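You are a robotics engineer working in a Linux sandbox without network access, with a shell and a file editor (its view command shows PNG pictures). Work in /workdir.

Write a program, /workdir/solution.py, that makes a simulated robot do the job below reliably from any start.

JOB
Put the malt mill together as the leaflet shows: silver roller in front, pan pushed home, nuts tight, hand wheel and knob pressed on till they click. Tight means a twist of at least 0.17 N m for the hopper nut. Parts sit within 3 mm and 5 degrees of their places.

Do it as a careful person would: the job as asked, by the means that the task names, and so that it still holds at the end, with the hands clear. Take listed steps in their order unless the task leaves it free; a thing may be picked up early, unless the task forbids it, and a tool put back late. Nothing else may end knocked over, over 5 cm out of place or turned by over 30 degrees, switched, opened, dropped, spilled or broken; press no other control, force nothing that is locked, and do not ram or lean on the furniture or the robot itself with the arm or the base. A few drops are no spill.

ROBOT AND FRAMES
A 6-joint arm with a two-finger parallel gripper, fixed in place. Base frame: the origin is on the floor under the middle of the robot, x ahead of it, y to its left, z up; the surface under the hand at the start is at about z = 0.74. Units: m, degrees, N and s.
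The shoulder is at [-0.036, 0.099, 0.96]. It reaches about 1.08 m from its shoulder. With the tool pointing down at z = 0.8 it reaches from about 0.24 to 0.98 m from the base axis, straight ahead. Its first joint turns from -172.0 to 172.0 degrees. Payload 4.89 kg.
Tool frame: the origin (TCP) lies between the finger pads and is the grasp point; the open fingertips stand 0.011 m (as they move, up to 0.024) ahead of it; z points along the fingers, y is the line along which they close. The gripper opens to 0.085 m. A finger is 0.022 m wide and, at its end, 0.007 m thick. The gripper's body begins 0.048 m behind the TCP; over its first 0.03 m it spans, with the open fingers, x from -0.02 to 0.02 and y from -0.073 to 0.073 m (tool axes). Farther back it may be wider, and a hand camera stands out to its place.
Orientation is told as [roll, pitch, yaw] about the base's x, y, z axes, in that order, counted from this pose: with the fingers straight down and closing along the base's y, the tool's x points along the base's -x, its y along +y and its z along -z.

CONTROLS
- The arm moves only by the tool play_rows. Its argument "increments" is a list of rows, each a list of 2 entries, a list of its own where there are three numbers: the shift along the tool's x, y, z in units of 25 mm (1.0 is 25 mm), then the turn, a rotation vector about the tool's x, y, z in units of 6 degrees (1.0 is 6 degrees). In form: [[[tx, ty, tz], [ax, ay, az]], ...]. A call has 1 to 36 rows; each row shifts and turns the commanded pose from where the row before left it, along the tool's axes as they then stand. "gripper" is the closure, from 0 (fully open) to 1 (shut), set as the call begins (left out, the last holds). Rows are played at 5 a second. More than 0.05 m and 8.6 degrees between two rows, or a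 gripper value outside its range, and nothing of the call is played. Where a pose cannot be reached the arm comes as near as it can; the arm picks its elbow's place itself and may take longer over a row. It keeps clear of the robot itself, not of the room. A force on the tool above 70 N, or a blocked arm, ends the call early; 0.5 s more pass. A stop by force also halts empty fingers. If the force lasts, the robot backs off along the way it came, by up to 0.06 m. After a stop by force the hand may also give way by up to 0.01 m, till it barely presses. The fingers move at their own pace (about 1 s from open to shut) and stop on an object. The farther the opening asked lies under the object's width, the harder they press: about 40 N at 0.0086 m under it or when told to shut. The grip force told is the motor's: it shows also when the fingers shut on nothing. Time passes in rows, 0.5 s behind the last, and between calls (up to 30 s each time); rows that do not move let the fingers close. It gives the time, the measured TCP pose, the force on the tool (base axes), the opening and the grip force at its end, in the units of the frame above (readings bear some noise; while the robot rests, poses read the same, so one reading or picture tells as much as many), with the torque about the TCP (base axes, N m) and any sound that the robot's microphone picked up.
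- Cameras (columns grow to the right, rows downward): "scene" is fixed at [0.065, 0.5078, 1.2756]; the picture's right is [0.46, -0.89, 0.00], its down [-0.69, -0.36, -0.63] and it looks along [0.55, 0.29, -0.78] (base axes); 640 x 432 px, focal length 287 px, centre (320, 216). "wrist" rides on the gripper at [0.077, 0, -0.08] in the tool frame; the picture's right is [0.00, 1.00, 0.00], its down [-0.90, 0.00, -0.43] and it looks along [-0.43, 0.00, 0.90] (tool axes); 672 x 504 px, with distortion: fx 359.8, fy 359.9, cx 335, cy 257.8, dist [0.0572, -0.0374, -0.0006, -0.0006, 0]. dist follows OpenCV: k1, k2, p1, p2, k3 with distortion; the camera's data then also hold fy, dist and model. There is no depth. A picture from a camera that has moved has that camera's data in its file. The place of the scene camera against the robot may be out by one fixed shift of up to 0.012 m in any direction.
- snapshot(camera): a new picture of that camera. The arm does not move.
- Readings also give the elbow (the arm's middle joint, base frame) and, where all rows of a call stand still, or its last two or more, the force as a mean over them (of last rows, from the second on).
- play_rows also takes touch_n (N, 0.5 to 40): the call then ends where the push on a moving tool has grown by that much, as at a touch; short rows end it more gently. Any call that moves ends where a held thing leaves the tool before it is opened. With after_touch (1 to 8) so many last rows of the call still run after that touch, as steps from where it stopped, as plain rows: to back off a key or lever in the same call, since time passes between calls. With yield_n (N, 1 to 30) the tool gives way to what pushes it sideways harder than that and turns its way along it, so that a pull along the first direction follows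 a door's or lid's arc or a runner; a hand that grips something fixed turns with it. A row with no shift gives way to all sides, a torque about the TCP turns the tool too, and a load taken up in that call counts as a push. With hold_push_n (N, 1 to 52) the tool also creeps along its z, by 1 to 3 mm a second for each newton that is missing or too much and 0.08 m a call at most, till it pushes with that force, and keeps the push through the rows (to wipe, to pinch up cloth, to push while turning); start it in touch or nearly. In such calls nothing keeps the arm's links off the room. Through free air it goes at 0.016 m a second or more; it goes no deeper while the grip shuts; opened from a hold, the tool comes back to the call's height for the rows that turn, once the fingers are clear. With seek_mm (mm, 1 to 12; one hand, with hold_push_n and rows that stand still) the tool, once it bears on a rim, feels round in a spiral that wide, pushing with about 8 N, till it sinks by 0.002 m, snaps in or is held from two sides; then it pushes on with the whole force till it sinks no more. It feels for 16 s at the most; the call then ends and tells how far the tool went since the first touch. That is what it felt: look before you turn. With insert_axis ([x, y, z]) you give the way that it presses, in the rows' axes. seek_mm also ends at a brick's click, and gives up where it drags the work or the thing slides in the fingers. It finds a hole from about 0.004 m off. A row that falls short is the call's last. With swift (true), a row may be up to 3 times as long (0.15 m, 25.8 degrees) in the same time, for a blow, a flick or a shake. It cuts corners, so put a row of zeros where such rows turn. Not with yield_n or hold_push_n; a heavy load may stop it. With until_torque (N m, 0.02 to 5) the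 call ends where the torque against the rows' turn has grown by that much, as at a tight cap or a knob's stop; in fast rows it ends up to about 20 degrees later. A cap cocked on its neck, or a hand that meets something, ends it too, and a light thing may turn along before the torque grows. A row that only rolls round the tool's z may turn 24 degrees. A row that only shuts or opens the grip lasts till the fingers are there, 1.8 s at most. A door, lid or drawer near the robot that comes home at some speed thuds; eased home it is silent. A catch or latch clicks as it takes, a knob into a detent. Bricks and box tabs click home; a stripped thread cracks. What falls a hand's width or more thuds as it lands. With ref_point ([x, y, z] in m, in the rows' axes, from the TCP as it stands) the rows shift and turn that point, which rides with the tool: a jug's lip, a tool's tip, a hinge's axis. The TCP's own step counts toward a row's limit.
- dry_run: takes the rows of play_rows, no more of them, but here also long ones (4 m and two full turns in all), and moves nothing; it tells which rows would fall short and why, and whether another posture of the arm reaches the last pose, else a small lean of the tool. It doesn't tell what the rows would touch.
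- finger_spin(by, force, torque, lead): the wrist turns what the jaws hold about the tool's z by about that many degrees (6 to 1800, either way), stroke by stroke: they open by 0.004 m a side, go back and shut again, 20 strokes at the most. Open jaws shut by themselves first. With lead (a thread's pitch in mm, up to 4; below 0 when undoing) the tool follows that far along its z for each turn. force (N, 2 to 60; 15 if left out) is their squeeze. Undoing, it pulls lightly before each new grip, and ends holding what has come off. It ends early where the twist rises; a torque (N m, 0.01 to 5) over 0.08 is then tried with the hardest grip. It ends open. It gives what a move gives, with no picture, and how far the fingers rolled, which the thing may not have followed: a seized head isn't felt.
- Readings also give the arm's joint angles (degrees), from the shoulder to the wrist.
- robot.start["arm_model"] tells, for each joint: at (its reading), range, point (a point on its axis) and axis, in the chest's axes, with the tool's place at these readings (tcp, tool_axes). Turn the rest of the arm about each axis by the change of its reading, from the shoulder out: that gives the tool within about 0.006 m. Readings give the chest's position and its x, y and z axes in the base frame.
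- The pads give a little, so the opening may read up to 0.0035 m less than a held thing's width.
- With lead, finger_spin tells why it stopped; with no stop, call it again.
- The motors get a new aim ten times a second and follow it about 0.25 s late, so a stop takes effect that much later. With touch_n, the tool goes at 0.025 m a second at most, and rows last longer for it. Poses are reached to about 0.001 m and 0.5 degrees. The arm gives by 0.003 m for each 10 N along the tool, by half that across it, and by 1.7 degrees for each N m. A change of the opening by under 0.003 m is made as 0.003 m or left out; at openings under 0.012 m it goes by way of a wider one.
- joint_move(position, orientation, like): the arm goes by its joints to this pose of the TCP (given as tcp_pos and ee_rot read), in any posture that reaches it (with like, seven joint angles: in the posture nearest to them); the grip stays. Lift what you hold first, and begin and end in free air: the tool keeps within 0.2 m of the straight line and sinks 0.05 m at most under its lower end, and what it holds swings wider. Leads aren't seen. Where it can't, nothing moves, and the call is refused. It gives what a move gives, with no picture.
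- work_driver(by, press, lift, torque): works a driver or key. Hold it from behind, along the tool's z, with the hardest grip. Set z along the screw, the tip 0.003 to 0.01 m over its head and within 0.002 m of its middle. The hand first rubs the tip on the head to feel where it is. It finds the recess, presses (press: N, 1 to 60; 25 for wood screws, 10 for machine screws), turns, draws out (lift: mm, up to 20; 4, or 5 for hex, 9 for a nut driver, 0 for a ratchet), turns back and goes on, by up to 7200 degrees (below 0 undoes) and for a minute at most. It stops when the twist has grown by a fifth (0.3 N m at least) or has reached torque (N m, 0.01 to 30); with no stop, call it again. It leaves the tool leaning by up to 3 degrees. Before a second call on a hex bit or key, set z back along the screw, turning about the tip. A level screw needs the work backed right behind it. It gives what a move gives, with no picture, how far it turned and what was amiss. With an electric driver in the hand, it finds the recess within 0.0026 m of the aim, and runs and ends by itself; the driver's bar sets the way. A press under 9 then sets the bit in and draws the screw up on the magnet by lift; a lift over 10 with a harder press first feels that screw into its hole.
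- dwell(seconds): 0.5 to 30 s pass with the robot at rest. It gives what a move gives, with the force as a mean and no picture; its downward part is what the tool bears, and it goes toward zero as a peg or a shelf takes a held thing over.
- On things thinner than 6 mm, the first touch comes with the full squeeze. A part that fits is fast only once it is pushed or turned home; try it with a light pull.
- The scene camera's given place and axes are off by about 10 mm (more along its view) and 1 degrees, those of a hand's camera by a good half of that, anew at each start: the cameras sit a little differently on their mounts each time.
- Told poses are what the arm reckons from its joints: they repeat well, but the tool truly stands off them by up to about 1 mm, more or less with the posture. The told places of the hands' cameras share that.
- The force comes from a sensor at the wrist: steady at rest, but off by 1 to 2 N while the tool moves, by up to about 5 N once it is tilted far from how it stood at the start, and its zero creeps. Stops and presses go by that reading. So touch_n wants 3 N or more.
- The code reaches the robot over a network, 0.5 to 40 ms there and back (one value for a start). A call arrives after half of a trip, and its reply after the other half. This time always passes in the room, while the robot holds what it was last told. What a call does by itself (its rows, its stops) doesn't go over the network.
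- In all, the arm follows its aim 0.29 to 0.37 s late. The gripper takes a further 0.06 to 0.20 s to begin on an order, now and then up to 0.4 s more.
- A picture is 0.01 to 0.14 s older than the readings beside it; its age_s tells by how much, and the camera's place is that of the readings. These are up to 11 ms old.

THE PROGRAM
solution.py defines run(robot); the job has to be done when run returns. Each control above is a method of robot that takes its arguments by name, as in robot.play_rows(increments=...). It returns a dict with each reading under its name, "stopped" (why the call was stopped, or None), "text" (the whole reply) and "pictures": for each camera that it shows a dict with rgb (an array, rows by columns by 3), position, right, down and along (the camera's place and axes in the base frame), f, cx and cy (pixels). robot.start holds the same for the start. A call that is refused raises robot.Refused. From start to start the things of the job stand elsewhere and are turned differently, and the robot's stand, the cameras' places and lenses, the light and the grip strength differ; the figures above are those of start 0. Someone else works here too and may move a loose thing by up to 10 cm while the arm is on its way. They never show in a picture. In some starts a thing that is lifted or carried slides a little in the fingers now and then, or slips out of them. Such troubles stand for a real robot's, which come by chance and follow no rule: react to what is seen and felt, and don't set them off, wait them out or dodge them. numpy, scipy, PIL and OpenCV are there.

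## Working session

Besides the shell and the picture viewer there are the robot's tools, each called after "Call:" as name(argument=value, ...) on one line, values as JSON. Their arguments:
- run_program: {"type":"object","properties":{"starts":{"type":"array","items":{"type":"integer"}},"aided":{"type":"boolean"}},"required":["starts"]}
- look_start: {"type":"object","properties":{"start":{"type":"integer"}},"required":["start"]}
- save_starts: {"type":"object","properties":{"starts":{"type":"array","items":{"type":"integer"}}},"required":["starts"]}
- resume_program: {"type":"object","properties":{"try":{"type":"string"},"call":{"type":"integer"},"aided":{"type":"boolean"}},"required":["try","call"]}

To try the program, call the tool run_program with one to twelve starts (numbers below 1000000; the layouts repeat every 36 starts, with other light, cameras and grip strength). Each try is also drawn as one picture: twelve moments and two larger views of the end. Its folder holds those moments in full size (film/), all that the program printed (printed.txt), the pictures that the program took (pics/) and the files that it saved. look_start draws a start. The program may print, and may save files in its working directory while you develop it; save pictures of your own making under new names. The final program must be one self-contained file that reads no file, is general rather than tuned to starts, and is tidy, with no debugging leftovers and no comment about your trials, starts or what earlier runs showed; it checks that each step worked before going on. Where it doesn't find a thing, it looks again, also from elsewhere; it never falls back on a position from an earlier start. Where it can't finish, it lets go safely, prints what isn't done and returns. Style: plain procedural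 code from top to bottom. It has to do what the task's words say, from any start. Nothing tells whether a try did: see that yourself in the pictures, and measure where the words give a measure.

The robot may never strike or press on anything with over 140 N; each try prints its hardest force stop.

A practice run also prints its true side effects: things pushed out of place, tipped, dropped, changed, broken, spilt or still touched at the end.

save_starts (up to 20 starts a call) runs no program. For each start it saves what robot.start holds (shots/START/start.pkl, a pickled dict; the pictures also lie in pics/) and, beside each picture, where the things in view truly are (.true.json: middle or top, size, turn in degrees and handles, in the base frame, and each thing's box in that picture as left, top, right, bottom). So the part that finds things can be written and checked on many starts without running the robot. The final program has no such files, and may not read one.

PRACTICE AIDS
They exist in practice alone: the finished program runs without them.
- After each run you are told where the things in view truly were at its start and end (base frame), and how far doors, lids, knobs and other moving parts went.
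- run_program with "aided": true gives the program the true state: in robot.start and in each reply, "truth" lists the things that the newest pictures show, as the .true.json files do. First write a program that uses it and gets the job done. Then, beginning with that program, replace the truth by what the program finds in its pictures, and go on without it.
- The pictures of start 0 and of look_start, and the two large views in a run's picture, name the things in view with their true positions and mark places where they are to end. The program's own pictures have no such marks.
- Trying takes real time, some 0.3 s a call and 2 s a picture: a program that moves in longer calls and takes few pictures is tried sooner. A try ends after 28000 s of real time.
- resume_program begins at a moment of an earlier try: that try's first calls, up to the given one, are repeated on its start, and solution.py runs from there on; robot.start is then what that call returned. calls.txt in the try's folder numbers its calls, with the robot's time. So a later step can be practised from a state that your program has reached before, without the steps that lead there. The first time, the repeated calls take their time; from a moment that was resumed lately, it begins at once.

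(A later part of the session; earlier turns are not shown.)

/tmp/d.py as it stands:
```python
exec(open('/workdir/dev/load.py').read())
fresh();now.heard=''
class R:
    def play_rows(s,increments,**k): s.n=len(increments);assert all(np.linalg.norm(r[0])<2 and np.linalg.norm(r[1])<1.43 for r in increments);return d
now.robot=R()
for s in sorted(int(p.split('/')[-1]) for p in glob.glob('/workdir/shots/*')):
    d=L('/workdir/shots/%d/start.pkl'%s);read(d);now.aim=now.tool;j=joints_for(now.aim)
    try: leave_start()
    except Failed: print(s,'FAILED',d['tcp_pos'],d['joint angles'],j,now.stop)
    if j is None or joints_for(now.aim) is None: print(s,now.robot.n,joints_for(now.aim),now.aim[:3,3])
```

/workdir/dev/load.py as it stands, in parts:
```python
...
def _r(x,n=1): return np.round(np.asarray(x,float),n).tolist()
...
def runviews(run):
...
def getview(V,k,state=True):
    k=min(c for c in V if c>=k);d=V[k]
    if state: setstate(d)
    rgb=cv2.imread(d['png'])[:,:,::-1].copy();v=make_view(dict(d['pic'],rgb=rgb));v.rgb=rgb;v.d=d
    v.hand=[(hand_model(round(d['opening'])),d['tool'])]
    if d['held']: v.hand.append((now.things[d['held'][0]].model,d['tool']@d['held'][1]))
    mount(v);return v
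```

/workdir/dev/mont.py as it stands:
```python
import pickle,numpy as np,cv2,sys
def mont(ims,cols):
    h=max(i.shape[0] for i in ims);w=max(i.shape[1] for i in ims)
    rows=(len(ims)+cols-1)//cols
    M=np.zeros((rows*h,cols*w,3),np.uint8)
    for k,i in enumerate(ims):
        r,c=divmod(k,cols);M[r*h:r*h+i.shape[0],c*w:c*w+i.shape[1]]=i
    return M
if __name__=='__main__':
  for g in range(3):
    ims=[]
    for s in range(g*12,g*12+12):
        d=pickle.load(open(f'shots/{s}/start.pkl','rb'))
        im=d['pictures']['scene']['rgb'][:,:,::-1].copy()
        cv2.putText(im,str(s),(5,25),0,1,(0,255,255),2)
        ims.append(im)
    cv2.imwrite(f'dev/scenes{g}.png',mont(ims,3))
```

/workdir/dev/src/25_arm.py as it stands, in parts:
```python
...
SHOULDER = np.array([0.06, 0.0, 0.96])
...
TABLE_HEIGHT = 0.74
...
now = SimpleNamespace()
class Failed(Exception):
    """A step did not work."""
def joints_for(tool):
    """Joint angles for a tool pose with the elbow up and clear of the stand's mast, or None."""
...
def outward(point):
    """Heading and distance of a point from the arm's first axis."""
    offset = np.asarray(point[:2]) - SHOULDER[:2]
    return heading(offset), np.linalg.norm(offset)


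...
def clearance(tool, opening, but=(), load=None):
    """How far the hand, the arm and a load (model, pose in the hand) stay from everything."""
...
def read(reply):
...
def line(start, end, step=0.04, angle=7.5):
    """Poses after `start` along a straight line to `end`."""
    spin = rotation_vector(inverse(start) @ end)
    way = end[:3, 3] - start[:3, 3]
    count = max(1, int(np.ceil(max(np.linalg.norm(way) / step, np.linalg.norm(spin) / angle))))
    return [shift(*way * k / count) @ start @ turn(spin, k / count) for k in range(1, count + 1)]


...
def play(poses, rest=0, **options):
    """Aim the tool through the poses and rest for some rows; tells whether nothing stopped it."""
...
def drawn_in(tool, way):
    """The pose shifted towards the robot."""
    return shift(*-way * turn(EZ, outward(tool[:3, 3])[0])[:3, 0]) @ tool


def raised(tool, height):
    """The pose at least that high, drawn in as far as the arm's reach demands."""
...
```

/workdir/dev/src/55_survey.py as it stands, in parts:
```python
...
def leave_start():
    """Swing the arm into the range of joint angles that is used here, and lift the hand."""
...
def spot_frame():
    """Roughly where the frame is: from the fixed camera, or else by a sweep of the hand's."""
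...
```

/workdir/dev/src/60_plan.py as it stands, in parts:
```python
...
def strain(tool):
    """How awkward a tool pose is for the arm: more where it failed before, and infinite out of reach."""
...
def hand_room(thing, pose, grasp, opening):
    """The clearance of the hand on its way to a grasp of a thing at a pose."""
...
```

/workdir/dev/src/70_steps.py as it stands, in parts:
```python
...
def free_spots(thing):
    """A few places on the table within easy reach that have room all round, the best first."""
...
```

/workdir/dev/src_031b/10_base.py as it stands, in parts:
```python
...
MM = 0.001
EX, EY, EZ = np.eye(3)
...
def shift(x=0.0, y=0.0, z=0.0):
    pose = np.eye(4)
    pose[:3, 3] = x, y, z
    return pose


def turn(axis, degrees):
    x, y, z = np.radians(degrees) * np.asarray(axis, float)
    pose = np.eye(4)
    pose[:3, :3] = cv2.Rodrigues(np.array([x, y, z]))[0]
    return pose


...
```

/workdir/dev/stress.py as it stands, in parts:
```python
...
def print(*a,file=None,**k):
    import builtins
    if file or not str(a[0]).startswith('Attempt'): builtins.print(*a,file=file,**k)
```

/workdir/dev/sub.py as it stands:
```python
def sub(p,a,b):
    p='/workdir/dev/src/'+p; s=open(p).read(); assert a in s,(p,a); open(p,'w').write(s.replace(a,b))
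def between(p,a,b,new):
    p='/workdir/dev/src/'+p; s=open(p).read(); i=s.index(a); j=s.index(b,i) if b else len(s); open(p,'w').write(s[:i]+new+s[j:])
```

```bash
cd /workdir && cat dev/sub.py dev/build.sh dev/dbg.py dev/stress.py dev/sum.sh dev/ssum.sh && python3 - <<'E'
exec(open('dev/sub.py').read())
between('dev/src/55_survey.py','def leave_start():','def spot_frame():','''def leave_start():
    """Lift the hand, swinging the arm into the range of joint angles that is used here."""
    poses, forward = line(now.aim, shift(z=0.02) @ now.aim), -np.sign(outward(now.aim[:3, 3])[0])
    for _ in range(40):
        high = raised(poses[-1], TABLE_HEIGHT + 0.36)
        if high is not None and joints_for(poses[-1]) is not None:
            poses += line(poses[-1], high)
            break
        poses.append(shift(*SHOULDER) @ turn(EZ, 2 * forward) @ shift(*-SHOULDER) @ drawn_in(poses[-1], 0.004))
    if not play(poses):
        raise Failed('the arm cannot leave its start')


''') if False else None
E
```

```text
def sub(p,a,b):
    p='/workdir/dev/src/'+p; s=open(p).read(); assert a in s,(p,a); open(p,'w').write(s.replace(a,b))
def between(p,a,b,new):
    p='/workdir/dev/src/'+p; s=open(p).read(); i=s.index(a); j=s.index(b,i) if b else len(s); open(p,'w').write(s[:i]+new+s[j:])
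#!/bin/bash
cd /workdir; cat dev/src/*.py "$@" > solution.py; python3 -c "import ast;ast.parse(open('solution.py').read())"; wc -l solution.py


import pickle as _pk, time as _tm, re as _re
_log=open('log.txt','w',buffering=1); _vf=open('views.pkl','wb')
def LOG(*a): print('%6.1f'%now.reply['time_s'],*a,file=_log)
def _r(x,n=1): return np.round(np.asarray(x,float),n).tolist()
def _d(a,b):
    d=inverse(a)@b; return _r(np.r_[d[:3,3]/MM,rotation_vector(d)])
def _m(a,b,t):
    m=shift(*t.model.middle); return _d(a@m,b@m)
def _state():
    return dict(calls=now.robot.n,aim=now.aim,tool=now.tool,opening=now.opening,mount=now.mount,zoom=now.zoom,table=now.table,room=now.room,outline=now.outline,tint=now.tint,
        held=None if now.held is None else ([t is now.held for t in now.things].index(True),now.in_hand,now.grasp.pose,now.grasp.width),things=[(t.pose,t.on_mill) for t in now.things])
class _Rob:
    def __init__(s,r): s.r=r; s.start=r.start; s.Refused=r.Refused; s.n=0
    def __getattr__(s,k):
        def f(**a):
            o=getattr(s.r,k)(**a); s.n+=1
            if k=='snapshot':
                p=o['pictures'][a['camera']]
                _pk.dump(dict(_state(),pic={x:y for x,y in p.items() if x!='rgb'},truth=o.get('truth')),_vf); _vf.flush()
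                LOG('#%d'%s.n,'look')
            else:
                opts={x:y for x,y in a.items() if x!='increments'}
                extra={x:y for x,y in o.items() if x not in ('stopped','text','time_s','tcp_pos','ee_rot','force','torque','grip_width','finger_force','joint angles','elbow',"joints allow a turn about the tool's z of",'mean force','truth','pictures','chest position','chest axes') and not x.startswith('stop')}
                if (opts and (set(opts)-{'gripper','until_torque'})) or o.get('stopped') or extra:
                    print('%6.1f'%o['time_s'],'#%d'%s.n,len(a.get('increments',[])),{x:(_r(y,2) if not isinstance(y,bool) else y) for x,y in opts.items()},'F',_r(o['force']),'w',round(o['grip_width']*1e3,1),_short(o.get('stopped')),extra or '',file=_log)
            return o
        return f
_fit=fit
def fit(views,part,pose,spread,*a,**k):
    p,s=_fit(views,part,pose,spread,*a,**k)
    if spread is ON_TABLE and s>0.5:
        t=[t for t in now.things if t.model is part][0]; LOG('   fit',t.name,_m(pose,p,t),'%.2f'%s)
    return p,s
def _wrap(name):
    g=globals()[name]
    def f(*a,**k):
        LOG('>',name,*[x.name for x in a if hasattr(x,'name')],'#%d'%now.robot.n,'cpu %.0f'%_tm.process_time())
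        if name in('mount_part','face_frame'): _pk.dump(_state(),open('state_%d.pkl'%now.robot.n,'wb'))
        return g(*a,**k)
    globals()[name]=f
for _n in 'take release set_down line_up mount_part face_frame search find_mill clear_hand plan_shift seek withdraw examine'.split(): _wrap(_n)
_take=take
def take(p):
    if hasattr(p,'place'): LOG('SHIFT',p.thing.name,'w',p.grasp.width if p.grasp.pose is p.grasp.square else -p.grasp.width,'to tilt %.0f'%tilt_of(most_upright(p.thing,p.goal)))
    _take(p)
_search=search
def search(thing):
    _search(thing)
    LOG('FOUND',thing.name,_r(apply(inverse(now.frame.pose)@thing.pose,thing.model.middle)/MM,0),'tilt %.0f'%tilt_of(most_upright(thing,thing.pose)))
_said=set()
def _short(t):
    if not t: return ''
    k=_re.sub(r'[-\d.]+','',t)
    if k in _said: return t[:18]+t[22:45]
    _said.add(k); return t
def _restore(robot,path):
    now.robot, now.heard, now.held, now.views = robot, '', None, []
    now.frame, now.parts, now.rest = mill_frame(), mill_parts(), new_thing('rest', rest_model(), HALF_TURNS)
    now.things = [now.frame] + now.parts + [now.rest, new_thing('leaflet', leaflet_model())]
    now.chance=np.random.default_rng(0); now.mishaps=[]; read(robot.start); d=_pk.load(open(path,'rb'))
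    for k in 'aim mount zoom table room outline tint'.split(): setattr(now,k,d[k])
    for t,(p,o) in zip(now.things,d['things']): t.pose,t.on_mill=p,o
    robot.n=d['calls']
_run=run
def run(robot):
    _run(_Rob(robot))
    LOG('END cpu %.0f'%_tm.process_time(),'#%d'%now.robot.n,'mount',_d(np.eye(4),now.mount),'%.4f %.4f'%(now.zoom,now.table))

# dev only: lets parts fall on purpose to exercise the recovery
_travel=travel; _dropped=[]; _rng=None
def travel(goal, opening=None):
    global _rng
    if _rng is None: _rng=np.random.default_rng(int(abs(now.robot.start['tcp_pos'][0])*1e4)+SEED)
    h=now.held
    if h is not None and h is not now.frame and not any(h is d for d in _dropped):
        _dropped.append(h)
        legs=route(goal,now.opening,0.016) or route(goal,now.opening,0.006)
        if legs and _rng.random()<RATE:
            poses=[now.aim]
            for leg in legs:
                if len(leg) > 1 or not np.allclose(poses[-1], leg[0], atol=1e-5): poses += thinned(poses[-1], leg) + [leg[-1]] * 2
            cut=int(_rng.integers(2,max(3,min(len(poses)-3,34))))
            if play(poses[1:cut]):
                play(poses[cut:cut+4],gripper=closure(now.grasp.width+10))
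                set_fingers(max(now.grasp.width-10,0))
            LOG('DROP',h.name,cut,len(poses))
            raise Failed('dropped')
    return _travel(goal,opening)
SEED,RATE=2,0.5
def print(*a,file=None,**k):
    import builtins
    if file or not str(a[0]).startswith('Attempt'): builtins.print(*a,file=file,**k)
#!/bin/bash
# sum.sh RUN : short summary of each try
for r in /workdir/runs/$1*; do echo "== $(basename $r) $(grep END $r/log.txt | cut -c1-40)"
grep -E 'TROUBLE|plan_shift|> seek|out of reach|crack|thud' $r/log.txt | sed 's/, / /g' | cut -c1-${W:-130}
awk '/seated/{n=split($0,a,/[][]/); split(a[2],v,/, /); d=sqrt(v[1]^2+v[2]^2+v[3]^2); if(d>2.0||a[3]+0<0.6) print}' $r/log.txt | sed 's/, / /g'
done
#!/bin/bash
# ssum.sh RUN : compact story of each try
for r in /workdir/runs/$1*; do echo "== $(basename $r | cut -d_ -f2) $(grep END $r/log.txt | cut -c1-28) $(grep -E 'Stopped|assembled|Error' $r/printed.txt | tail -1)"
grep -E 'TROUBLE|FOUND|SHIFT|> seek|crack|examined|DROP' $r/log.txt | grep -v 'dropped$' | cut -c8- | sed -E 's/, / /g; s/\.0([] ])/\1/g; s/ in row [0-9]+: the held thing left.*/LEFT/; s/^FOUND [a-z ]+/@/; s/^SHIFT [a-z ]+ w/sh/; s/ to tilt /->/; s/ tilt /t/; s/TROUBLE ([a-z ]+) \[[^]]*\]/!\1:/; s/^DROP ([a-z ]+) .*/\n\1/; s/ cpu.*//; s/^examined ([a-z ]+) [0-9] \[[^]]*\] ([0-9.]+) \[[^]]*\]/ex \1 \2/' | tr '\n' '|' | sed 's/||/\n/g; s/|/ /g' | sed -E "s/![a-z ]+: the hand cannot get at the [a-z]+( roller| wheel)?/NOGET/g" | cut -c1-${W:-420}; echo; done
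```

```bash
cd /workdir && python3 - <<'E'
exec(open('dev/sub.py').read())
between('55_survey.py','def leave_start():','def spot_frame():','''def leave_start():
    """Lift the hand, swinging the arm into the range of joint angles that is used here."""
    poses, forward = [shift(z=0.02) @ now.aim], -np.sign(outward(now.aim[:3, 3])[0])
    for _ in range(40):
        high = raised(poses[-1], TABLE_HEIGHT + 0.36)
        if high is not None and joints_for(poses[-1]) is not None:
            poses += line(poses[-1], high)
            break
        poses.append(shift(*SHOULDER) @ turn(EZ, 2 * forward) @ shift(*-SHOULDER) @ drawn_in(poses[-1], 0.004))
    if not play(poses):
        raise Failed('the arm cannot leave its start')


''')
E
dev/build.sh dev/dbg.py; sed -i 's/if j is None or joints_for(now.aim) is None: print.*/if now.robot.n>6 or joints_for(now.aim) is None: print(s,now.robot.n,joints_for(now.aim),now.aim[:3,3],d["joint angles"])/' /tmp/d.py; python3 /tmp/d.py
```

```text
2181 solution.py
5 10 [ 78.647 -11.23  106.308  94.982  89.896  92.547] [0.008 0.426 1.1  ] [93.8, -5.0, 0.0, 112.5, 107.5, 89.9, 93.8]
102 7 [-103.124    4.799   86.879   91.717   90.092 -113.024] [ 0.07  -0.544  1.13 ] [-112.6, 7.7, 0.0, 86.5, 94.3, 90.1, -112.6]
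210 7 [-102.053   38.925   43.522   82.353   90.034 -110.053] [ 0.033 -0.767  1.1  ] [-109.8, 41.2, 0.0, 49.1, 90.2, 90.1, -109.9]
642 8 [-103.096   -3.371   96.861   93.49    90.    -115.096] [ 0.085 -0.485  1.118] [-114.3, 0.2, 0.0, 96.3, 96.6, 90.0, -114.3]
```

Call:
run_program(starts=[48,53,61,62,63,64,65,66,67,68,69,70])

```text
start 48: the program ran to its end; ended at 1271 s after 601 calls; force stops 0; side effects: none; picture: runs/035_start48/film.png
truly, at the start (base frame, m): mill frame middle [0.487, 0.627, 0.808], turned 126.0 degrees; grist pan middle [0.229, 0.644, 0.761], turned 91.0 degrees; drive roller middle [0.611, 0.448, 0.762], turned -142.0 degrees; idle roller middle [0.661, 0.517, 0.762], turned -142.0 degrees; bearing keeper middle [0.442, 0.421, 0.755], turned -165.0 degrees; bearing keeper middle [0.536, 0.383, 0.755], turned 40.0 degrees; malt hopper middle [0.378, 0.854, 0.777], turned 134.0 degrees; finger guard middle [0.103, 0.689, 0.751], turned 117.0 degrees; hopper lid middle [0.082, 0.861, 0.753], turned 48.0 degrees; hopper nut middle [0.372, 0.567, 0.752], turned 177.0 degrees; hopper nut middle [0.324, 0.491, 0.752], turned -122.0 degrees; hand wheel middle [0.601, 0.252, 0.76], turned -176.0 degrees; roller knob middle [0.217, 0.976, 0.753], turned 3.0 degrees
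truly, at the end (base frame, m): mill frame middle [0.486, 0.628, 0.808], turned -34.0 degrees; grist pan middle [0.478, 0.615, 0.773], turned -34.0 degrees; drive roller middle [0.486, 0.608, 0.825], turned 56.0 degrees; idle roller middle [0.487, 0.647, 0.825], turned -124.0 degrees; bearing keeper middle [0.433, 0.664, 0.846], turned 146.0 degrees; bearing keeper middle [0.539, 0.592, 0.846], turned 146.0 degrees; malt hopper middle [0.487, 0.628, 0.898], turned 146.0 degrees; hopper lid middle [0.488, 0.629, 0.942], turned -34.0 degrees; hopper nut middle [0.54, 0.592, 0.877], turned -115.0 degrees; hopper nut middle [0.433, 0.663, 0.877], turned 124.0 degrees; hand wheel middle [0.564, 0.556, 0.825], turned 60.0 degrees; roller knob middle [0.415, 0.695, 0.825], turned 56.0 degrees; roller rest middle [0.636, 0.483, 0.745], turned -52.0 degrees
Attempt 1 with the black roller: the black roller is not where it was.
Attempt 1 with the hopper: the hopper is not between the fingers.
The mill is assembled.

start 53: the program ran to its end; ended at 1161 s after 587 calls; force stops 0; side effects: none; picture: runs/035_start53/film.png
truly, at the start (base frame, m): mill frame middle [0.475, 0.533, 0.808], turned -117.0 degrees; grist pan middle [0.225, 0.551, 0.761], turned -50.0 degrees; drive roller middle [0.648, 0.308, 0.762], turned -113.0 degrees; idle roller middle [0.659, 0.392, 0.762], turned -113.0 degrees; bearing keeper middle [0.296, 0.409, 0.755], turned -140.0 degrees; bearing keeper middle [0.455, 0.341, 0.755], turned 168.0 degrees; malt hopper middle [0.307, 0.712, 0.777], turned -106.0 degrees; finger guard middle [0.069, 0.661, 0.751], turned 169.0 degrees; hopper lid middle [0.05, 0.803, 0.753], turned 101.0 degrees; hopper nut middle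 [0.364, 0.598, 0.752], turned 56.0 degrees; hopper nut middle [0.339, 0.475, 0.752], turned 28.0 degrees; hand wheel middle [0.533, 0.227, 0.76], turned -11.0 degrees; roller knob middle [0.185, 0.644, 0.753], turned 107.0 degrees; roller rest middle [0.653, 0.35, 0.745], turned -23.0 degrees
truly, at the end (base frame, m): mill frame middle [0.476, 0.531, 0.808], turned -38.0 degrees; grist pan middle [0.467, 0.519, 0.773], turned -38.0 degrees; drive roller middle [0.474, 0.512, 0.825], turned 52.0 degrees; idle roller middle [0.477, 0.55, 0.825], turned -128.0 degrees; bearing keeper middle [0.426, 0.57, 0.846], turned 142.0 degrees; bearing keeper middle [0.526, 0.492, 0.846], turned 142.0 degrees; malt hopper middle [0.476, 0.53, 0.898], turned -38.0 degrees; hopper lid middle [0.476, 0.529, 0.942], turned -38.0 degrees; hopper nut middle [0.425, 0.57, 0.877], turned -14.0 degrees; hopper nut middle [0.527, 0.492, 0.877], turned 98.0 degrees; hand wheel middle [0.548, 0.454, 0.825], turned -141.0 degrees; roller knob middle [0.409, 0.603, 0.825], turned 52.0 degrees; roller rest middle [0.653, 0.35, 0.745], turned -23.0 degrees
Attempt 1 with the knob: the arm was stopped on its way: stopped in row 21: the held thing left the tool; the commanded pose is now the measured one.
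The mill is assembled.

start 61: the program ran to its end; ended at 1519 s after 715 calls; force stops 0; side effects: none; picture: runs/035_start61/film.png
truly, at the start (base frame, m): mill frame middle [0.579, 0.592, 0.808], turned 0.0 degrees; grist pan middle [0.36, 0.634, 0.761], turned -57.0 degrees; drive roller middle [0.728, 0.404, 0.762], turned -157.0 degrees; idle roller middle [0.793, 0.457, 0.762], turned -157.0 degrees; bearing keeper middle [0.506, 0.364, 0.755], turned 105.0 degrees; bearing keeper middle [0.752, 0.204, 0.755], turned 78.0 degrees; malt hopper middle [0.454, 0.93, 0.777], turned 172.0 degrees; finger guard middle [0.218, 0.74, 0.751], turned 62.0 degrees; hopper lid middle [0.309, 0.846, 0.753], turned -54.0 degrees; hopper nut middle [0.452, 0.518, 0.752], turned -10.0 degrees; hopper nut middle [0.379, 0.446, 0.752], turned 137.0 degrees; hand wheel middle [0.679, 0.282, 0.76], turned 162.0 degrees
truly, at the end (base frame, m): mill frame middle [0.58, 0.552, 0.808], turned -43.0 degrees; grist pan middle [0.569, 0.541, 0.773], turned -43.0 degrees; drive roller middle [0.576, 0.533, 0.825], turned 47.0 degrees; idle roller middle [0.583, 0.571, 0.825], turned -133.0 degrees; bearing keeper middle [0.627, 0.509, 0.846], turned 137.0 degrees; malt hopper middle [0.581, 0.553, 0.898], turned 137.0 degrees; hopper lid middle [0.581, 0.553, 0.942], turned -43.0 degrees; hopper nut middle [0.627, 0.508, 0.877], turned 55.0 degrees; hand wheel middle [0.645, 0.469, 0.825], turned 47.0 degrees; roller knob middle [0.52, 0.63, 0.825], turned 47.0 degrees
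Attempt 1 with the pan: the arm was stopped on its way: stopped in row 2: the held thing left the tool; the commanded pose is now the measured one.
Attempt 1 with the keeper: the keeper is not between the fingers.
Attempt 2 with the keeper: the arm was stopped on its way: stopped in row 5: the held thing left the tool; the commanded pose is now the measured one.
Attempt 1 with the hand wheel: the arm was stopped on its way: stopped in row 20: the held thing left the tool; the commanded pose is now the measured one.
Attempt 2 with the hand wheel: the arm was stopped on its way: stopped in row 19: the held thing left the tool; the commanded pose is now the measured one.
The mill is assembled.

start 62: the program ran to its end; ended at 1069 s after 527 calls; force stops 0; side effects: none; picture: runs/035_start62/film.png
truly, at the start (base frame, m): mill frame middle [0.547, 0.56, 0.808], turned -137.0 degrees; grist pan middle [0.287, 0.569, 0.761], turned -44.0 degrees; drive roller middle [0.733, 0.329, 0.762], turned -109.0 degrees; idle roller middle [0.738, 0.414, 0.762], turned -109.0 degrees; bearing keeper middle [0.542, 0.353, 0.755], turned 62.0 degrees; bearing keeper middle [0.443, 0.374, 0.755], turned -66.0 degrees; malt hopper middle [0.385, 0.721, 0.777], turned 104.0 degrees; finger guard middle [0.207, 0.855, 0.751], turned 76.0 degrees; hopper lid middle [0.092, 0.737, 0.753], turned -121.0 degrees; hopper nut middle [0.328, 0.456, 0.752], turned 93.0 degrees; hopper nut middle [0.387, 0.56, 0.752], turned 134.0 degrees; hand wheel middle [0.617, 0.204, 0.76], turned 135.0 degrees; roller knob middle [0.212, 0.631, 0.753], turned 120.0 degrees
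truly, at the end (base frame, m): mill frame middle [0.527, 0.52, 0.808], turned -42.0 degrees; grist pan middle [0.516, 0.509, 0.773], turned -42.0 degrees; drive roller middle [0.523, 0.5, 0.825], turned 48.0 degrees; idle roller middle [0.53, 0.539, 0.825], turned -132.0 degrees; bearing keeper middle [0.48, 0.563, 0.846], turned 137.0 degrees; bearing keeper middle [0.574, 0.477, 0.846], turned -43.0 degrees; malt hopper middle [0.527, 0.52, 0.898], turned 137.0 degrees; hopper lid middle [0.527, 0.52, 0.942], turned 137.0 degrees; hopper nut middle [0.574, 0.477, 0.877], turned 154.0 degrees; hopper nut middle [0.479, 0.563, 0.877], turned 9.0 degrees; hand wheel middle [0.592, 0.437, 0.825], turned 50.0 degrees; roller knob middle [0.466, 0.598, 0.825], turned 48.0 degrees
The mill is assembled.

start 63: the program ran to its end; ended at 1122 s after 561 calls; force stops 0; side effects: none; picture: runs/035_start63/film.png
truly, at the start (base frame, m): mill frame middle [0.347, 0.555, 0.808], turned -48.0 degrees; grist pan middle [0.143, 0.575, 0.761], turned 49.0 degrees; drive roller middle [0.588, 0.356, 0.762], turned -112.0 degrees; idle roller middle [0.598, 0.441, 0.762], turned -112.0 degrees; bearing keeper middle [0.357, 0.375, 0.755], turned 125.0 degrees; bearing keeper middle [0.428, 0.3, 0.755], turned 7.0 degrees; malt hopper middle [0.214, 0.723, 0.777], turned -35.0 degrees; finger guard middle [-0.036, 0.799, 0.751], turned -142.0 degrees; hopper lid middle [0.42, 0.76, 0.753], turned 131.0 degrees; hopper nut middle [0.197, 0.461, 0.752], turned 155.0 degrees; hopper nut middle [0.438, 0.386, 0.752], turned 145.0 degrees; hand wheel middle [0.467, 0.192, 0.76], turned -77.0 degrees; roller knob middle [0.141, 0.904, 0.753], turned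 -32.0 degrees; roller rest middle [0.593, 0.398, 0.745], turned -22.0 degrees; mill leaflet middle [0.726, 0.583, 0.873], turned -48.0 degrees
truly, at the end (base frame, m): mill frame middle [0.347, 0.554, 0.808], turned -48.0 degrees; grist pan middle [0.335, 0.545, 0.773], turned -48.0 degrees; drive roller middle [0.341, 0.535, 0.825], turned 42.0 degrees; bearing keeper middle [0.39, 0.507, 0.846], turned 132.0 degrees; bearing keeper middle [0.305, 0.602, 0.846], turned -48.0 degrees; malt hopper middle [0.346, 0.555, 0.898], turned -48.0 degrees; hopper lid middle [0.346, 0.555, 0.942], turned 134.0 degrees; hopper nut middle [0.304, 0.602, 0.877], turned 12.0 degrees; hopper nut middle [0.39, 0.507, 0.877], turned -142.0 degrees; hand wheel middle [0.404, 0.466, 0.825], turned -139.0 degrees; roller knob middle [0.294, 0.638, 0.825], turned 42.0 degrees; roller rest middle [0.593, 0.398, 0.745], turned -22.0 degrees
Attempt 1 with the guard: the guard is not between the fingers.
Attempt 1 with the lid: the lid is not where it was.
Attempt 1 with the knob: the fingers met something on their way to the knob.
The mill is assembled.

start 64: the program ran to its end; ended at 1183 s after 582 calls; force stops 0; side effects: none; picture: runs/035_start64/film.png
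truly, at the start (base frame, m): mill frame middle [0.325, 0.61, 0.808], turned 37.0 degrees; grist pan middle [0.168, 0.681, 0.761], turned -55.0 degrees; drive roller middle [0.563, 0.424, 0.762], turned -135.0 degrees; idle roller middle [0.604, 0.499, 0.762], turned -135.0 degrees; bearing keeper middle [0.449, 0.518, 0.755], turned 82.0 degrees; bearing keeper middle [0.398, 0.398, 0.755], turned 178.0 degrees; malt hopper middle [0.281, 0.822, 0.777], turned -104.0 degrees; finger guard middle [0.045, 0.701, 0.751], turned -53.0 degrees; hopper lid middle [-0.036, 0.806, 0.753], turned 57.0 degrees; hopper nut middle [0.209, 0.517, 0.752], turned 116.0 degrees; hopper nut middle [0.248, 0.479, 0.752], turned 109.0 degrees; hand wheel middle [0.549, 0.29, 0.76], turned -60.0 degrees; roller knob middle [0.132, 0.741, 0.753], turned 43.0 degrees
truly, at the end (base frame, m): mill frame middle [0.324, 0.611, 0.808], turned -23.0 degrees; grist pan middle [0.317, 0.597, 0.773], turned -23.0 degrees; drive roller middle [0.327, 0.591, 0.825], turned 67.0 degrees; idle roller middle [0.321, 0.63, 0.825], turned -113.0 degrees; bearing keeper middle [0.383, 0.586, 0.846], turned -24.0 degrees; bearing keeper middle [0.266, 0.636, 0.846], turned 157.0 degrees; malt hopper middle [0.324, 0.61, 0.898], turned -24.0 degrees; hopper lid middle [0.324, 0.61, 0.942], turned -24.0 degrees; hopper nut middle [0.265, 0.636, 0.877], turned -6.0 degrees; hopper nut middle [0.383, 0.585, 0.877], turned -177.0 degrees; hand wheel middle [0.414, 0.555, 0.825], turned -117.0 degrees; roller knob middle [0.241, 0.664, 0.825], turned -113.0 degrees; roller rest middle [0.584, 0.462, 0.745], turned -44.0 degrees
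Attempt 1 with the keeper: the keeper is not between the fingers.
Attempt 1 with the keeper: the arm was stopped on its way: stopped in row 7: the held thing left the tool; the commanded pose is now the measured one.
The mill is assembled.

start 65: the program ran to its end; ended at 1188 s after 568 calls; force stops 0; side effects: none; picture: runs/035_start65/film.png
truly, at the start (base frame, m): mill frame middle [0.466, 0.555, 0.808], turned 138.0 degrees; grist pan middle [0.257, 0.619, 0.761], turned 11.0 degrees; drive roller middle [0.667, 0.291, 0.762], turned -146.0 degrees; idle roller middle [0.722, 0.355, 0.762], turned -146.0 degrees; bearing keeper middle [0.608, 0.059, 0.755], turned -134.0 degrees; bearing keeper middle [0.428, 0.271, 0.755], turned -72.0 degrees; malt hopper middle [0.418, 0.783, 0.777], turned 71.0 degrees; finger guard middle [0.302, 0.904, 0.751], turned -148.0 degrees; hopper lid middle [0.063, 0.705, 0.753], turned -42.0 degrees; hopper nut middle [0.36, 0.45, 0.752], turned 73.0 degrees; hopper nut middle [0.443, 0.377, 0.752], turned 113.0 degrees; hand wheel middle [0.586, 0.194, 0.76], turned 127.0 degrees; roller knob middle [0.147, 0.779, 0.753], turned -57.0 degrees
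truly, at the end (base frame, m): mill frame middle [0.467, 0.554, 0.808], turned -36.0 degrees; grist pan middle [0.458, 0.542, 0.773], turned -36.0 degrees; drive roller middle [0.466, 0.535, 0.825], turned 53.0 degrees; idle roller middle [0.469, 0.574, 0.825], turned -126.0 degrees; bearing keeper middle [0.519, 0.517, 0.846], turned -36.0 degrees; bearing keeper middle [0.415, 0.592, 0.846], turned -37.0 degrees; malt hopper middle [0.467, 0.554, 0.898], turned 144.0 degrees; hopper lid middle [0.468, 0.553, 0.942], turned -36.0 degrees; hopper nut middle [0.416, 0.592, 0.877], turned -44.0 degrees; hopper nut middle [0.519, 0.517, 0.877], turned -172.0 degrees; hand wheel middle [0.541, 0.479, 0.825], turned -127.0 degrees; roller knob middle [0.399, 0.625, 0.825], turned -126.0 degrees; roller rest middle [0.695, 0.323, 0.745], turned -56.0 degrees
The mill is assembled.

start 66: the program ran to its end; ended at 1069 s after 552 calls; force stops 0; side effects: none; picture: runs/035_start66/film.png
truly, at the start (base frame, m): mill frame middle [0.405, -0.606, 0.808], turned -156.0 degrees; grist pan middle [0.416, -0.362, 0.761], turned -135.0 degrees; drive roller middle [0.208, -0.818, 0.762], turned 147.0 degrees; idle roller middle [0.29, -0.843, 0.762], turned 147.0 degrees; bearing keeper middle [0.101, -0.648, 0.755], turned 34.0 degrees; bearing keeper middle [0.26, -0.694, 0.755], turned -128.0 degrees; malt hopper middle [0.678, -0.636, 0.777], turned 99.0 degrees; finger guard middle [0.538, -0.455, 0.751], turned -164.0 degrees; hopper lid middle [0.592, -0.212, 0.753], turned 95.0 degrees; hopper nut middle [0.281, -0.418, 0.752], turned 62.0 degrees; hopper nut middle [0.227, -0.465, 0.752], turned -73.0 degrees; hand wheel middle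 [0.035, -0.731, 0.76], turned 38.0 degrees; roller knob middle [0.676, -0.28, 0.753], turned 12.0 degrees
truly, at the end (base frame, m): mill frame middle [0.405, -0.605, 0.808], turned -156.0 degrees; grist pan middle [0.399, -0.592, 0.773], turned -156.0 degrees; drive roller middle [0.389, -0.595, 0.825], turned -66.0 degrees; idle roller middle [0.421, -0.616, 0.825], turned 114.0 degrees; bearing keeper middle [0.464, -0.579, 0.846], turned 25.0 degrees; bearing keeper middle [0.346, -0.632, 0.846], turned -155.0 degrees; malt hopper middle [0.405, -0.606, 0.898], turned 24.0 degrees; hopper lid middle [0.405, -0.606, 0.942], turned 23.0 degrees; hopper nut middle [0.463, -0.579, 0.877], turned -41.0 degrees; hopper nut middle [0.347, -0.632, 0.877], turned 1.0 degrees; hand wheel middle [0.303, -0.633, 0.825], turned -65.0 degrees; roller knob middle [0.501, -0.581, 0.825], turned -66.0 degrees
Attempt 1 with the hand wheel: no clear way for the arm.
The mill is assembled.

start 67: the program ran to its end; ended at 1043 s after 538 calls; force stops 0; side effects: none; picture: runs/035_start67/film.png
truly, at the start (base frame, m): mill frame middle [0.504, 0.512, 0.808], turned -133.0 degrees; grist pan middle [0.287, 0.563, 0.761], turned -1.0 degrees; drive roller middle [0.703, 0.333, 0.762], turned -156.0 degrees; idle roller middle [0.768, 0.388, 0.762], turned -156.0 degrees; bearing keeper middle [0.426, 0.32, 0.755], turned -159.0 degrees; bearing keeper middle [0.565, 0.39, 0.755], turned -13.0 degrees; malt hopper middle [0.392, 0.765, 0.777], turned 6.0 degrees; finger guard middle [0.262, 0.885, 0.751], turned 30.0 degrees; hopper lid middle [0.193, 0.653, 0.753], turned 159.0 degrees; hopper nut middle [0.402, 0.611, 0.752], turned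 125.0 degrees; hopper nut middle [0.35, 0.467, 0.752], turned 136.0 degrees; hand wheel middle [0.596, 0.249, 0.76], turned -18.0 degrees; roller knob middle [0.18, 0.805, 0.753], turned 116.0 degrees
truly, at the end (base frame, m): mill frame middle [0.484, 0.512, 0.808], turned -40.0 degrees; grist pan middle [0.474, 0.5, 0.773], turned -40.0 degrees; drive roller middle [0.481, 0.492, 0.825], turned 50.0 degrees; idle roller middle [0.487, 0.531, 0.825], turned -130.0 degrees; bearing keeper middle [0.436, 0.553, 0.846], turned 140.0 degrees; bearing keeper middle [0.533, 0.471, 0.846], turned -40.0 degrees; malt hopper middle [0.484, 0.512, 0.898], turned -40.0 degrees; hopper lid middle [0.485, 0.512, 0.942], turned 141.0 degrees; hopper nut middle [0.435, 0.553, 0.877], turned 59.0 degrees; hopper nut middle [0.533, 0.47, 0.877], turned -164.0 degrees; hand wheel middle [0.553, 0.432, 0.825], turned 51.0 degrees; roller knob middle [0.42, 0.587, 0.825], turned 50.0 degrees
Attempt 1 with the keeper: the arm was stopped on its way: stopped in row 4: the held thing left the tool; the commanded pose is now the measured one.
The mill is assembled.

start 68: the program ran to its end; ended at 1071 s after 349 calls; force stops 0; side effects: none; picture: runs/035_start68/film.png
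truly, at the start (base frame, m): mill frame middle [0.603, 0.59, 0.808], turned -52.0 degrees; grist pan middle [0.323, 0.591, 0.761], turned -166.0 degrees; drive roller middle [0.752, 0.357, 0.762], turned -116.0 degrees; idle roller middle [0.766, 0.441, 0.762], turned -116.0 degrees; bearing keeper middle [0.46, 0.546, 0.755], turned -49.0 degrees; bearing keeper middle [0.735, 0.226, 0.755], turned -21.0 degrees; malt hopper middle [0.476, 0.907, 0.777], turned -148.0 degrees; finger guard middle [0.466, 0.698, 0.751], turned -145.0 degrees; hopper lid middle [0.236, 0.872, 0.753], turned -109.0 degrees; hopper nut middle [0.395, 0.663, 0.752], turned 113.0 degrees; hopper nut middle [0.557, 0.454, 0.752], turned -111.0 degrees; hand wheel middle [0.618, 0.242, 0.76], turned -114.0 degrees; roller knob middle [0.348, 0.729, 0.753], turned 137.0 degrees
truly, at the end (base frame, m): mill frame middle [0.603, 0.569, 0.808], turned -44.0 degrees; grist pan middle [0.593, 0.558, 0.773], turned -44.0 degrees; drive roller middle [0.6, 0.55, 0.825], turned 46.0 degrees; idle roller middle [0.606, 0.588, 0.825], turned -134.0 degrees; bearing keeper middle [0.557, 0.614, 0.846], turned -44.0 degrees; bearing keeper middle [0.649, 0.525, 0.846], turned -44.0 degrees; malt hopper middle [0.476, 0.907, 0.777], turned -148.0 degrees; finger guard middle [0.466, 0.698, 0.751], turned -145.0 degrees; hopper lid middle [0.236, 0.872, 0.753], turned -109.0 degrees; hopper nut middle [0.395, 0.663, 0.752], turned 113.0 degrees; hopper nut middle [0.557, 0.454, 0.752], turned -111.0 degrees; hand wheel middle [0.618, 0.242, 0.76], turned -114.0 degrees; roller knob middle [0.348, 0.729, 0.753], turned 137.0 degrees
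Attempt 1 with the keeper: the keeper is not between the fingers.
Attempt 1 with the hopper: the hand cannot get at the hopper.
Attempt 2 with the hopper: the hand cannot get at the hopper.
Attempt 3 with the hopper: the hand cannot get at the hopper.
Attempt 4 with the hopper: the hand cannot get at the hopper.
Attempt 5 with the hopper: the hand cannot get at the hopper.
Attempt 6 with the hopper: the hand cannot get at the hopper.
Attempt 7 with the hopper: the hand cannot get at the hopper.
Attempt 8 with the hopper: the hand cannot get at the hopper.
Attempt 9 with the hopper: the hand cannot get at the hopper.
Attempt 10 with the hopper: the hand cannot get at the hopper.
Attempt 11 with the hopper: the hand cannot get at the hopper.
Attempt 12 with the hopper: the hand cannot get at the hopper.
Stopped: no attempt with the hopper worked.
Not fitted: hopper, nut, nut, guard, lid, knob, hand wheel.

start 69: the program ran to its end; ended at 1067 s after 549 calls; force stops 0; side effects: none; picture: runs/035_start69/film.png
truly, at the start (base frame, m): mill frame middle [0.549, 0.483, 0.808], turned -7.0 degrees; grist pan middle [0.305, 0.519, 0.761], turned -39.0 degrees; drive roller middle [0.72, 0.305, 0.762], turned -135.0 degrees; idle roller middle [0.761, 0.379, 0.762], turned -135.0 degrees; bearing keeper middle [0.592, 0.318, 0.755], turned 136.0 degrees; bearing keeper middle [0.473, 0.293, 0.755], turned -163.0 degrees; malt hopper middle [0.445, 0.67, 0.777], turned 20.0 degrees; finger guard middle [0.199, 0.625, 0.751], turned 46.0 degrees; hopper lid middle [0.12, 0.766, 0.753], turned 63.0 degrees; hopper nut middle [0.366, 0.42, 0.752], turned 59.0 degrees; hopper nut middle [0.433, 0.387, 0.752], turned 144.0 degrees; hand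 wheel middle [0.722, 0.161, 0.76], turned 37.0 degrees; roller knob middle [0.279, 0.718, 0.753], turned 150.0 degrees
truly, at the end (base frame, m): mill frame middle [0.549, 0.483, 0.808], turned -45.0 degrees; grist pan middle [0.538, 0.473, 0.773], turned -45.0 degrees; drive roller middle [0.545, 0.464, 0.825], turned 45.0 degrees; idle roller middle [0.553, 0.502, 0.825], turned -135.0 degrees; bearing keeper middle [0.594, 0.438, 0.846], turned 135.0 degrees; bearing keeper middle [0.504, 0.528, 0.846], turned 135.0 degrees; malt hopper middle [0.549, 0.483, 0.898], turned -45.0 degrees; hopper lid middle [0.549, 0.483, 0.942], turned -46.0 degrees; hopper nut middle [0.504, 0.529, 0.877], turned -59.0 degrees; hopper nut middle [0.594, 0.438, 0.877], turned -35.0 degrees; hand wheel middle [0.611, 0.398, 0.825], turned 48.0 degrees; roller knob middle [0.492, 0.564, 0.825], turned 45.0 degrees
Attempt 1 with the nut: the arm was stopped on its way: stopped in row 29: the held thing left the tool; the commanded pose is now the measured one.
The mill is assembled.

start 70: the program ran to its end; ended at 1086 s after 546 calls; force stops 0; side effects: none; picture: runs/035_start70/film.png
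truly, at the start (base frame, m): mill frame middle [0.557, 0.623, 0.808], turned -8.0 degrees; grist pan middle [0.329, 0.59, 0.761], turned -44.0 degrees; drive roller middle [0.772, 0.412, 0.762], turned -150.0 degrees; idle roller middle [0.832, 0.472, 0.762], turned -150.0 degrees; bearing keeper middle [0.492, 0.303, 0.755], turned -123.0 degrees; bearing keeper middle [0.628, 0.404, 0.755], turned 171.0 degrees; malt hopper middle [0.447, 0.82, 0.777], turned -40.0 degrees; finger guard middle [0.38, 0.722, 0.751], turned 80.0 degrees; hopper lid middle [0.168, 0.9, 0.753], turned 94.0 degrees; hopper nut middle [0.431, 0.455, 0.752], turned -165.0 degrees; hopper nut middle [0.459, 0.388, 0.752], turned 111.0 degrees; hand wheel middle [0.643, 0.285, 0.76], turned 150.0 degrees; roller knob middle [0.208, 0.675, 0.753], turned -31.0 degrees
truly, at the end (base frame, m): mill frame middle [0.517, 0.544, 0.808], turned -40.0 degrees; grist pan middle [0.507, 0.533, 0.773], turned -40.0 degrees; drive roller middle [0.515, 0.525, 0.825], turned 50.0 degrees; idle roller middle [0.52, 0.563, 0.825], turned 50.0 degrees; bearing keeper middle [0.469, 0.585, 0.846], turned -40.0 degrees; bearing keeper middle [0.567, 0.503, 0.846], turned 140.0 degrees; malt hopper middle [0.517, 0.543, 0.898], turned -40.0 degrees; hopper lid middle [0.518, 0.543, 0.942], turned -40.0 degrees; hopper nut middle [0.567, 0.503, 0.877], turned -100.0 degrees; hopper nut middle [0.468, 0.585, 0.877], turned 9.0 degrees; hand wheel middle [0.587, 0.465, 0.825], turned -130.0 degrees; roller knob middle [0.453, 0.618, 0.825], turned -130.0 degrees
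The mill is assembled.
```

```bash
cd /workdir && cat dev/load.py && W=300 dev/sum.sh 035 | cut -c1-200 | head -70; ls runs/035_start68
```

```text
import glob,pickle,time,sys
sys.path.insert(0,'/workdir/dev')
for f in sorted(glob.glob('/workdir/dev/src/*.py')): exec(compile(open(f).read(),f,'exec'))
from mont import mont
def L(p): return pickle.load(open(p,'rb'))
def loadview(p,own=False):
    d=L(p);v=make_view(d['pic']);v.rgb=d['pic']['rgb'];v.tool=d['tool'];v.hand=[(hand_model(round(d['opening'])),d['tool'])];v.truth=d.get('truth');v.d=d
    if own: now.mount,now.zoom=d['mount'],d['zoom']
    mount(v);return v
def draw(view,items,s=1,pad=15,gain=1.3,size=None,full=False,others=()):
    px=np.vstack([project(view,apply(p,visible_edges(view,m,p,others)[0])) for m,p in items]+[np.zeros((0,2))])
    if full or not len(px): x0,y0,x1,y1=0,0,672,504
    else: x0,y0=np.maximum(px.min(0)-pad,0).astype(int);x1,y1=(px.max(0)+pad).astype(int)
    im=view.rgb[y0:y1,x0:x1,::-1]
    if size: s=size/max(im.shape[:2])
    im=cv2.resize(np.clip(im*gain,0,255).astype(np.uint8),None,fx=s,fy=s,interpolation=cv2.INTER_CUBIC if s>1 else cv2.INTER_AREA)
    for u,v in (px-[x0,y0]+0.5)*s-0.5: cv2.circle(im,(int(u*16),int(v*16)),12 if s>1.5 else 6,(255,0,255),-1,cv2.LINE_AA,4)
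    return im
now.things,now.held,now.room,now.table,now.mount,now.zoom=[],None,None,0.74,np.eye(4),1.0
def state(path):
    now.frame,now.parts=mill_frame(),mill_parts()
    now.things=[now.frame]+now.parts+[new_thing('rest',rest_model()),new_thing('leaflet',leaflet_model())]
    d=L(glob.glob('/workdir/runs/'+path)[0]); now.aim,now.mount,now.zoom,now.table,now.room=[d[k] for k in('aim','mount','zoom','table','room')]; now.tool=now.aim; now.opening=85
    for t,(p,o) in zip(now.things,d['things']): t.pose,t.on_mill=p,o
np.set_printoptions(precision=3,suppress=True,linewidth=160)
VERB=False;now.mishaps=[];now.chance=np.random.default_rng(0)
def LOG(*a):
    if VERB: print(*a)
def _r(x,n=1): return np.round(np.asarray(x,float),n).tolist()
_NAMES={'mill frame':'frame','grist pan':'pan','drive roller':'silver roller','idle roller':'black roller','bearing keeper':'keeper','malt hopper':'hopper','finger guard':'guard','hopper lid':'lid','hopper nut':'nut','hand wheel':'hand wheel','roller knob':'knob','roller rest':'rest'}
def _truth_pose(t):
    n=_NAMES[t['name']];p=shift(t['centre'][0],t['centre'][1],0.74)@turn(EZ,t['yaw'])
    if n=='pan': p=p@at(0,12.75)
    if 'roller' in n: p=p@turn(EZ,90 if 'silver' in n else -90)@at(-10.7,0,6)
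    return n,p
def fresh():
    now.frame,now.parts=mill_frame(),mill_parts()
    now.things=[now.frame]+now.parts+[new_thing('rest',rest_model(),HALF_TURNS),new_thing('leaflet',leaflet_model())]
    now.held,now.room,now.table,now.mount,now.zoom=None,None,0.74,np.eye(4),1.0
    now.rest=now.things[-2]; now.heard=''; now.outline=None
def _d(a,b):
    d=inverse(a)@b; return _r(np.r_[d[:3,3]/MM,rotation_vector(d)])
def _m(a,b,t):
    m=shift(*t.model.middle); return _d(a@m,b@m)
def runviews(run):
    folder=sorted(glob.glob('/workdir/runs/%s*'%run))[0];V={}
    with open(folder+'/views.pkl','rb') as f:
        while True:
            try: d=pickle.load(f)
            except Exception: break
            d['folder']=folder;V[d['calls']]=d
    pics=sorted(glob.glob(folder+'/pics/*_wrist.png'),key=lambda p:int(p.split('/')[-1].split('_')[0]))[1:]
    for d,p in zip(list(V.values())[::-1],pics[::-1]): d['png']=p
    fresh();return V
def setstate(d):
    for k in 'aim tool opening mount zoom table room outline tint'.split(): setattr(now,k,d[k])
    for t,(p,o) in zip(now.things,d['things']): t.pose,t.on_mill=p,o
    now.held=None
    if d['held']:
        now.held,now.in_hand=now.things[d['held'][0]],d['held'][1];now.grasp=SimpleNamespace(pose=d['held'][2],width=d['held'][3])
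def getview(V,k,state=True):
    k=min(c for c in V if c>=k);d=V[k]
    if state: setstate(d)
    rgb=cv2.imread(d['png'])[:,:,::-1].copy();v=make_view(dict(d['pic'],rgb=rgb));v.rgb=rgb;v.d=d
    v.hand=[(hand_model(round(d['opening'])),d['tool'])]
    if d['held']: v.hand.append((now.things[d['held'][0]].model,d['tool']@d['held'][1]))
    mount(v);return v
== 035_start48 1271.4 END cpu 188 #601 mount [1.8, -4.7
 160.1 TROUBLE black roller [217.0 -0.0 114.0] the black roller is not where it was
 433.4 > plan_shift hopper #190 cpu 95
 523.2 TROUBLE hopper [-220.0 14.0 68.0] the hopper is not between the fingers
1245.2 > seek #593 cpu 188
== 035_start53 1160.5 END cpu 85 #587 mount [-0.4, -1.3
 319.5 > plan_shift nut #157 cpu 29
 953.7 > seek #490 cpu 58
 983.4 TROUBLE knob [-166.0 3.0 109.0]  in row 21: the held thing left the tool; the commanded pose is now the measured one
1021.1 > plan_shift knob #520 cpu 71
== 035_start61 1518.8 END cpu 208 #715 mount [2.9, 3.0,
 109.6 TROUBLE pan [-229.0 -146.0 93.0]  in row 2: the held thing left the tool; the commanded pose is now the measured one
 305.1 TROUBLE keeper [76.0 -188.0 47.0] the keeper is not between the fingers
 356.9 TROUBLE keeper [146.0 -190.0 154.0]  in row 5: the held thing left the tool; the commanded pose is now the measured one
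 390.6 > plan_shift keeper #184 cpu 75
 525.7 > plan_shift hopper #247 cpu 88
1258.8 > plan_shift hand wheel #618 cpu 129
1282.2 TROUBLE hand wheel [320.0 -155.0 130.0]  in row 20: the held thing left the tool; the commanded pose is now the measured one
1351.3 TROUBLE hand wheel [196.0 -82.0 141.0]  in row 19: the held thing left the tool; the commanded pose is now the measured one
1400.7 > plan_shift hand wheel #670 cpu 182
== 035_start62 1069.1 END cpu 69 #527 mount [-5.0, 5.7,
 949.0 > plan_shift hand wheel #480 cpu 38
== 035_start63 1121.5 END cpu 90 #561 mount [1.6, 2.9, 
 797.6 TROUBLE guard [-417.0 -73.0 31.0] the guard is not between the fingers
 893.0 TROUBLE lid [-99.0 185.0 106.0] the lid is not where it was
 972.9 > seek #493 cpu 78
1000.1 TROUBLE knob [-375.0 103.0 66.0] the fingers met something on their way to the knob
== 035_start64 1183.3 END cpu 79 #582 mount [2.6, 0.8, 
 253.9 TROUBLE keeper [152.0 -166.0 47.0] the keeper is not between the fingers
 344.9 #166 32 {} F [0.4 0.1 -0.1] w 11.6 stopped in row 7: the held thing left the tool; the commanded pose is now the measured one {'heard': 'thud'}
 344.9 TROUBLE keeper [152.0 -35.0 193.0]  in row 7: the held thing left the tool; the commanded pose is now the measured one
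 386.1 > plan_shift keeper #182 cpu 57
== 035_start65 1187.8 END cpu 79 #568 mount [3.4, 2.2, 
 879.0 > plan_shift guard #430 cpu 33
1061.5 > seek #517 cpu 55
1074.2 > plan_shift hand wheel #523 cpu 55
== 035_start66 1069.4 END cpu 70 #552 mount [-6.7, 2.6,
 922.4 > seek #494 cpu 35
 934.7 > plan_shift hand wheel #500 cpu 35
 934.7 TROUBLE hand wheel [-163.0 17.0 147.0] no clear way for the arm
 966.7 > plan_shift hand wheel #510 cpu 50
== 035_start67 1042.7 END cpu 77 #538 mount [-1.2, -5.6
 278.5 TROUBLE keeper [139.0 -41.0 149.0]  in row 4: the held thing left the tool; the commanded pose is now the measured one
 375.6 > plan_shift nut #183 cpu 44
== 035_start68 1070.5 END cpu 621 #349 mount [5.8, -2.0
 259.1 TROUBLE keeper [-87.0 -115.0 47.0] the keeper is not between the fingers
 366.7 > plan_shift hopper #181 cpu 47
 366.7 TROUBLE hopper [64.0 2.0 203.0] the hand cannot get at the hopper
 423.0 > plan_shift hopper #197 cpu 97
 423.0 TROUBLE hopper [-260.0 95.0 176.0] the hand cannot get at the hopper
 484.3 > plan_shift hopper #212 cpu 145
 484.3 TROUBLE hopper [-260.0 95.0 176.0] the hand cannot get at the hopper
 545.4 > plan_shift hopper #227 cpu 192
 545.4 TROUBLE hopper [-261.0 95.0 175.0] the hand cannot get at the hopper
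 606.5 > plan_shift hopper #242 cpu 234
 606.5 TROUBLE hopper [-261.0 96.0 175.0] the hand cannot get at the hopper
 667.5 > plan_shift hopper #257 cpu 281
 667.5 TROUBLE hopper [-261.0 96.0 175.0] the hand cannot get at the hopper
 728.6 > plan_shift hopper #272 cpu 327
 728.6 TROUBLE hopper [-261.0 96.0 176.0] the hand cannot get at the hopper
 793.5 > plan_shift hopper #287 cpu 383
 793.5 TROUBLE hopper [-262.0 95.0 175.0] the hand cannot get at the hopper
 858.5 > plan_shift hopper #302 cpu 440
 858.5 TROUBLE hopper [-262.0 96.0 176.0] the hand cannot get at the hopper
 923.1 > plan_shift hopper #317 cpu 496
 923.1 TROUBLE hopper [-262.0 95.0 176.0] the hand cannot get at the hopper
 987.0 > plan_shift hopper #332 cpu 558
 987.0 TROUBLE hopper [-262.0 96.0 175.0] the hand cannot get at the hopper
1052.1 > plan_shift hopper #347 cpu 616
1052.1 TROUBLE hopper [-263.0 96.0 176.0] the hand cannot get at the hopper
calls.txt
film
film.png
log.txt
pics
printed.txt
solution.py
state_116.pkl
state_139.pkl
state_159.pkl
state_181.pkl
state_197.pkl
state_212.pkl
state_227.pkl
state_242.pkl
state_257.pkl
state_272.pkl
state_287.pkl
state_302.pkl
state_31.pkl
state_317.pkl
state_332.pkl
state_347.pkl
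state_48.pkl
state_72.pkl
state_94.pkl
views.pkl
```

```bash
cd /workdir && cat > /tmp/a.py <<'E'
exec(open('/workdir/dev/load.py').read())
V=runviews('035_start68');v=getview(V,197)
h=[t for t in now.parts if t.name=='hopper'][0];print(h.pose,outward(h.pose[:3,3]))
for g in h.shifting:
    for o in h.pose@h.alike:
        t=o@g.pose;s=strain(t)
        if s<np.inf: print(g.width,g.cost,_r(g.pose[:3,3]/MM,0),_r(t[:3,2],2),'%.2f'%s,'room %.4f'%hand_room(h,o,g,g.opening),'clear %.4f'%clearance(t,g.opening,[h]))
print(len(free_spots(h)))
E
python3 /tmp/a.py
```

```text
Traceback (most recent call last):
  File "/tmp/a.py", line 3, in <module>
    h=[t for t in now.parts if t.name=='hopper'][0];print(h.pose,outward(h.pose[:3,3]))
                                                                         ~~~~~~^^^^^^
TypeError: 'NoneType' object is not subscriptable
```

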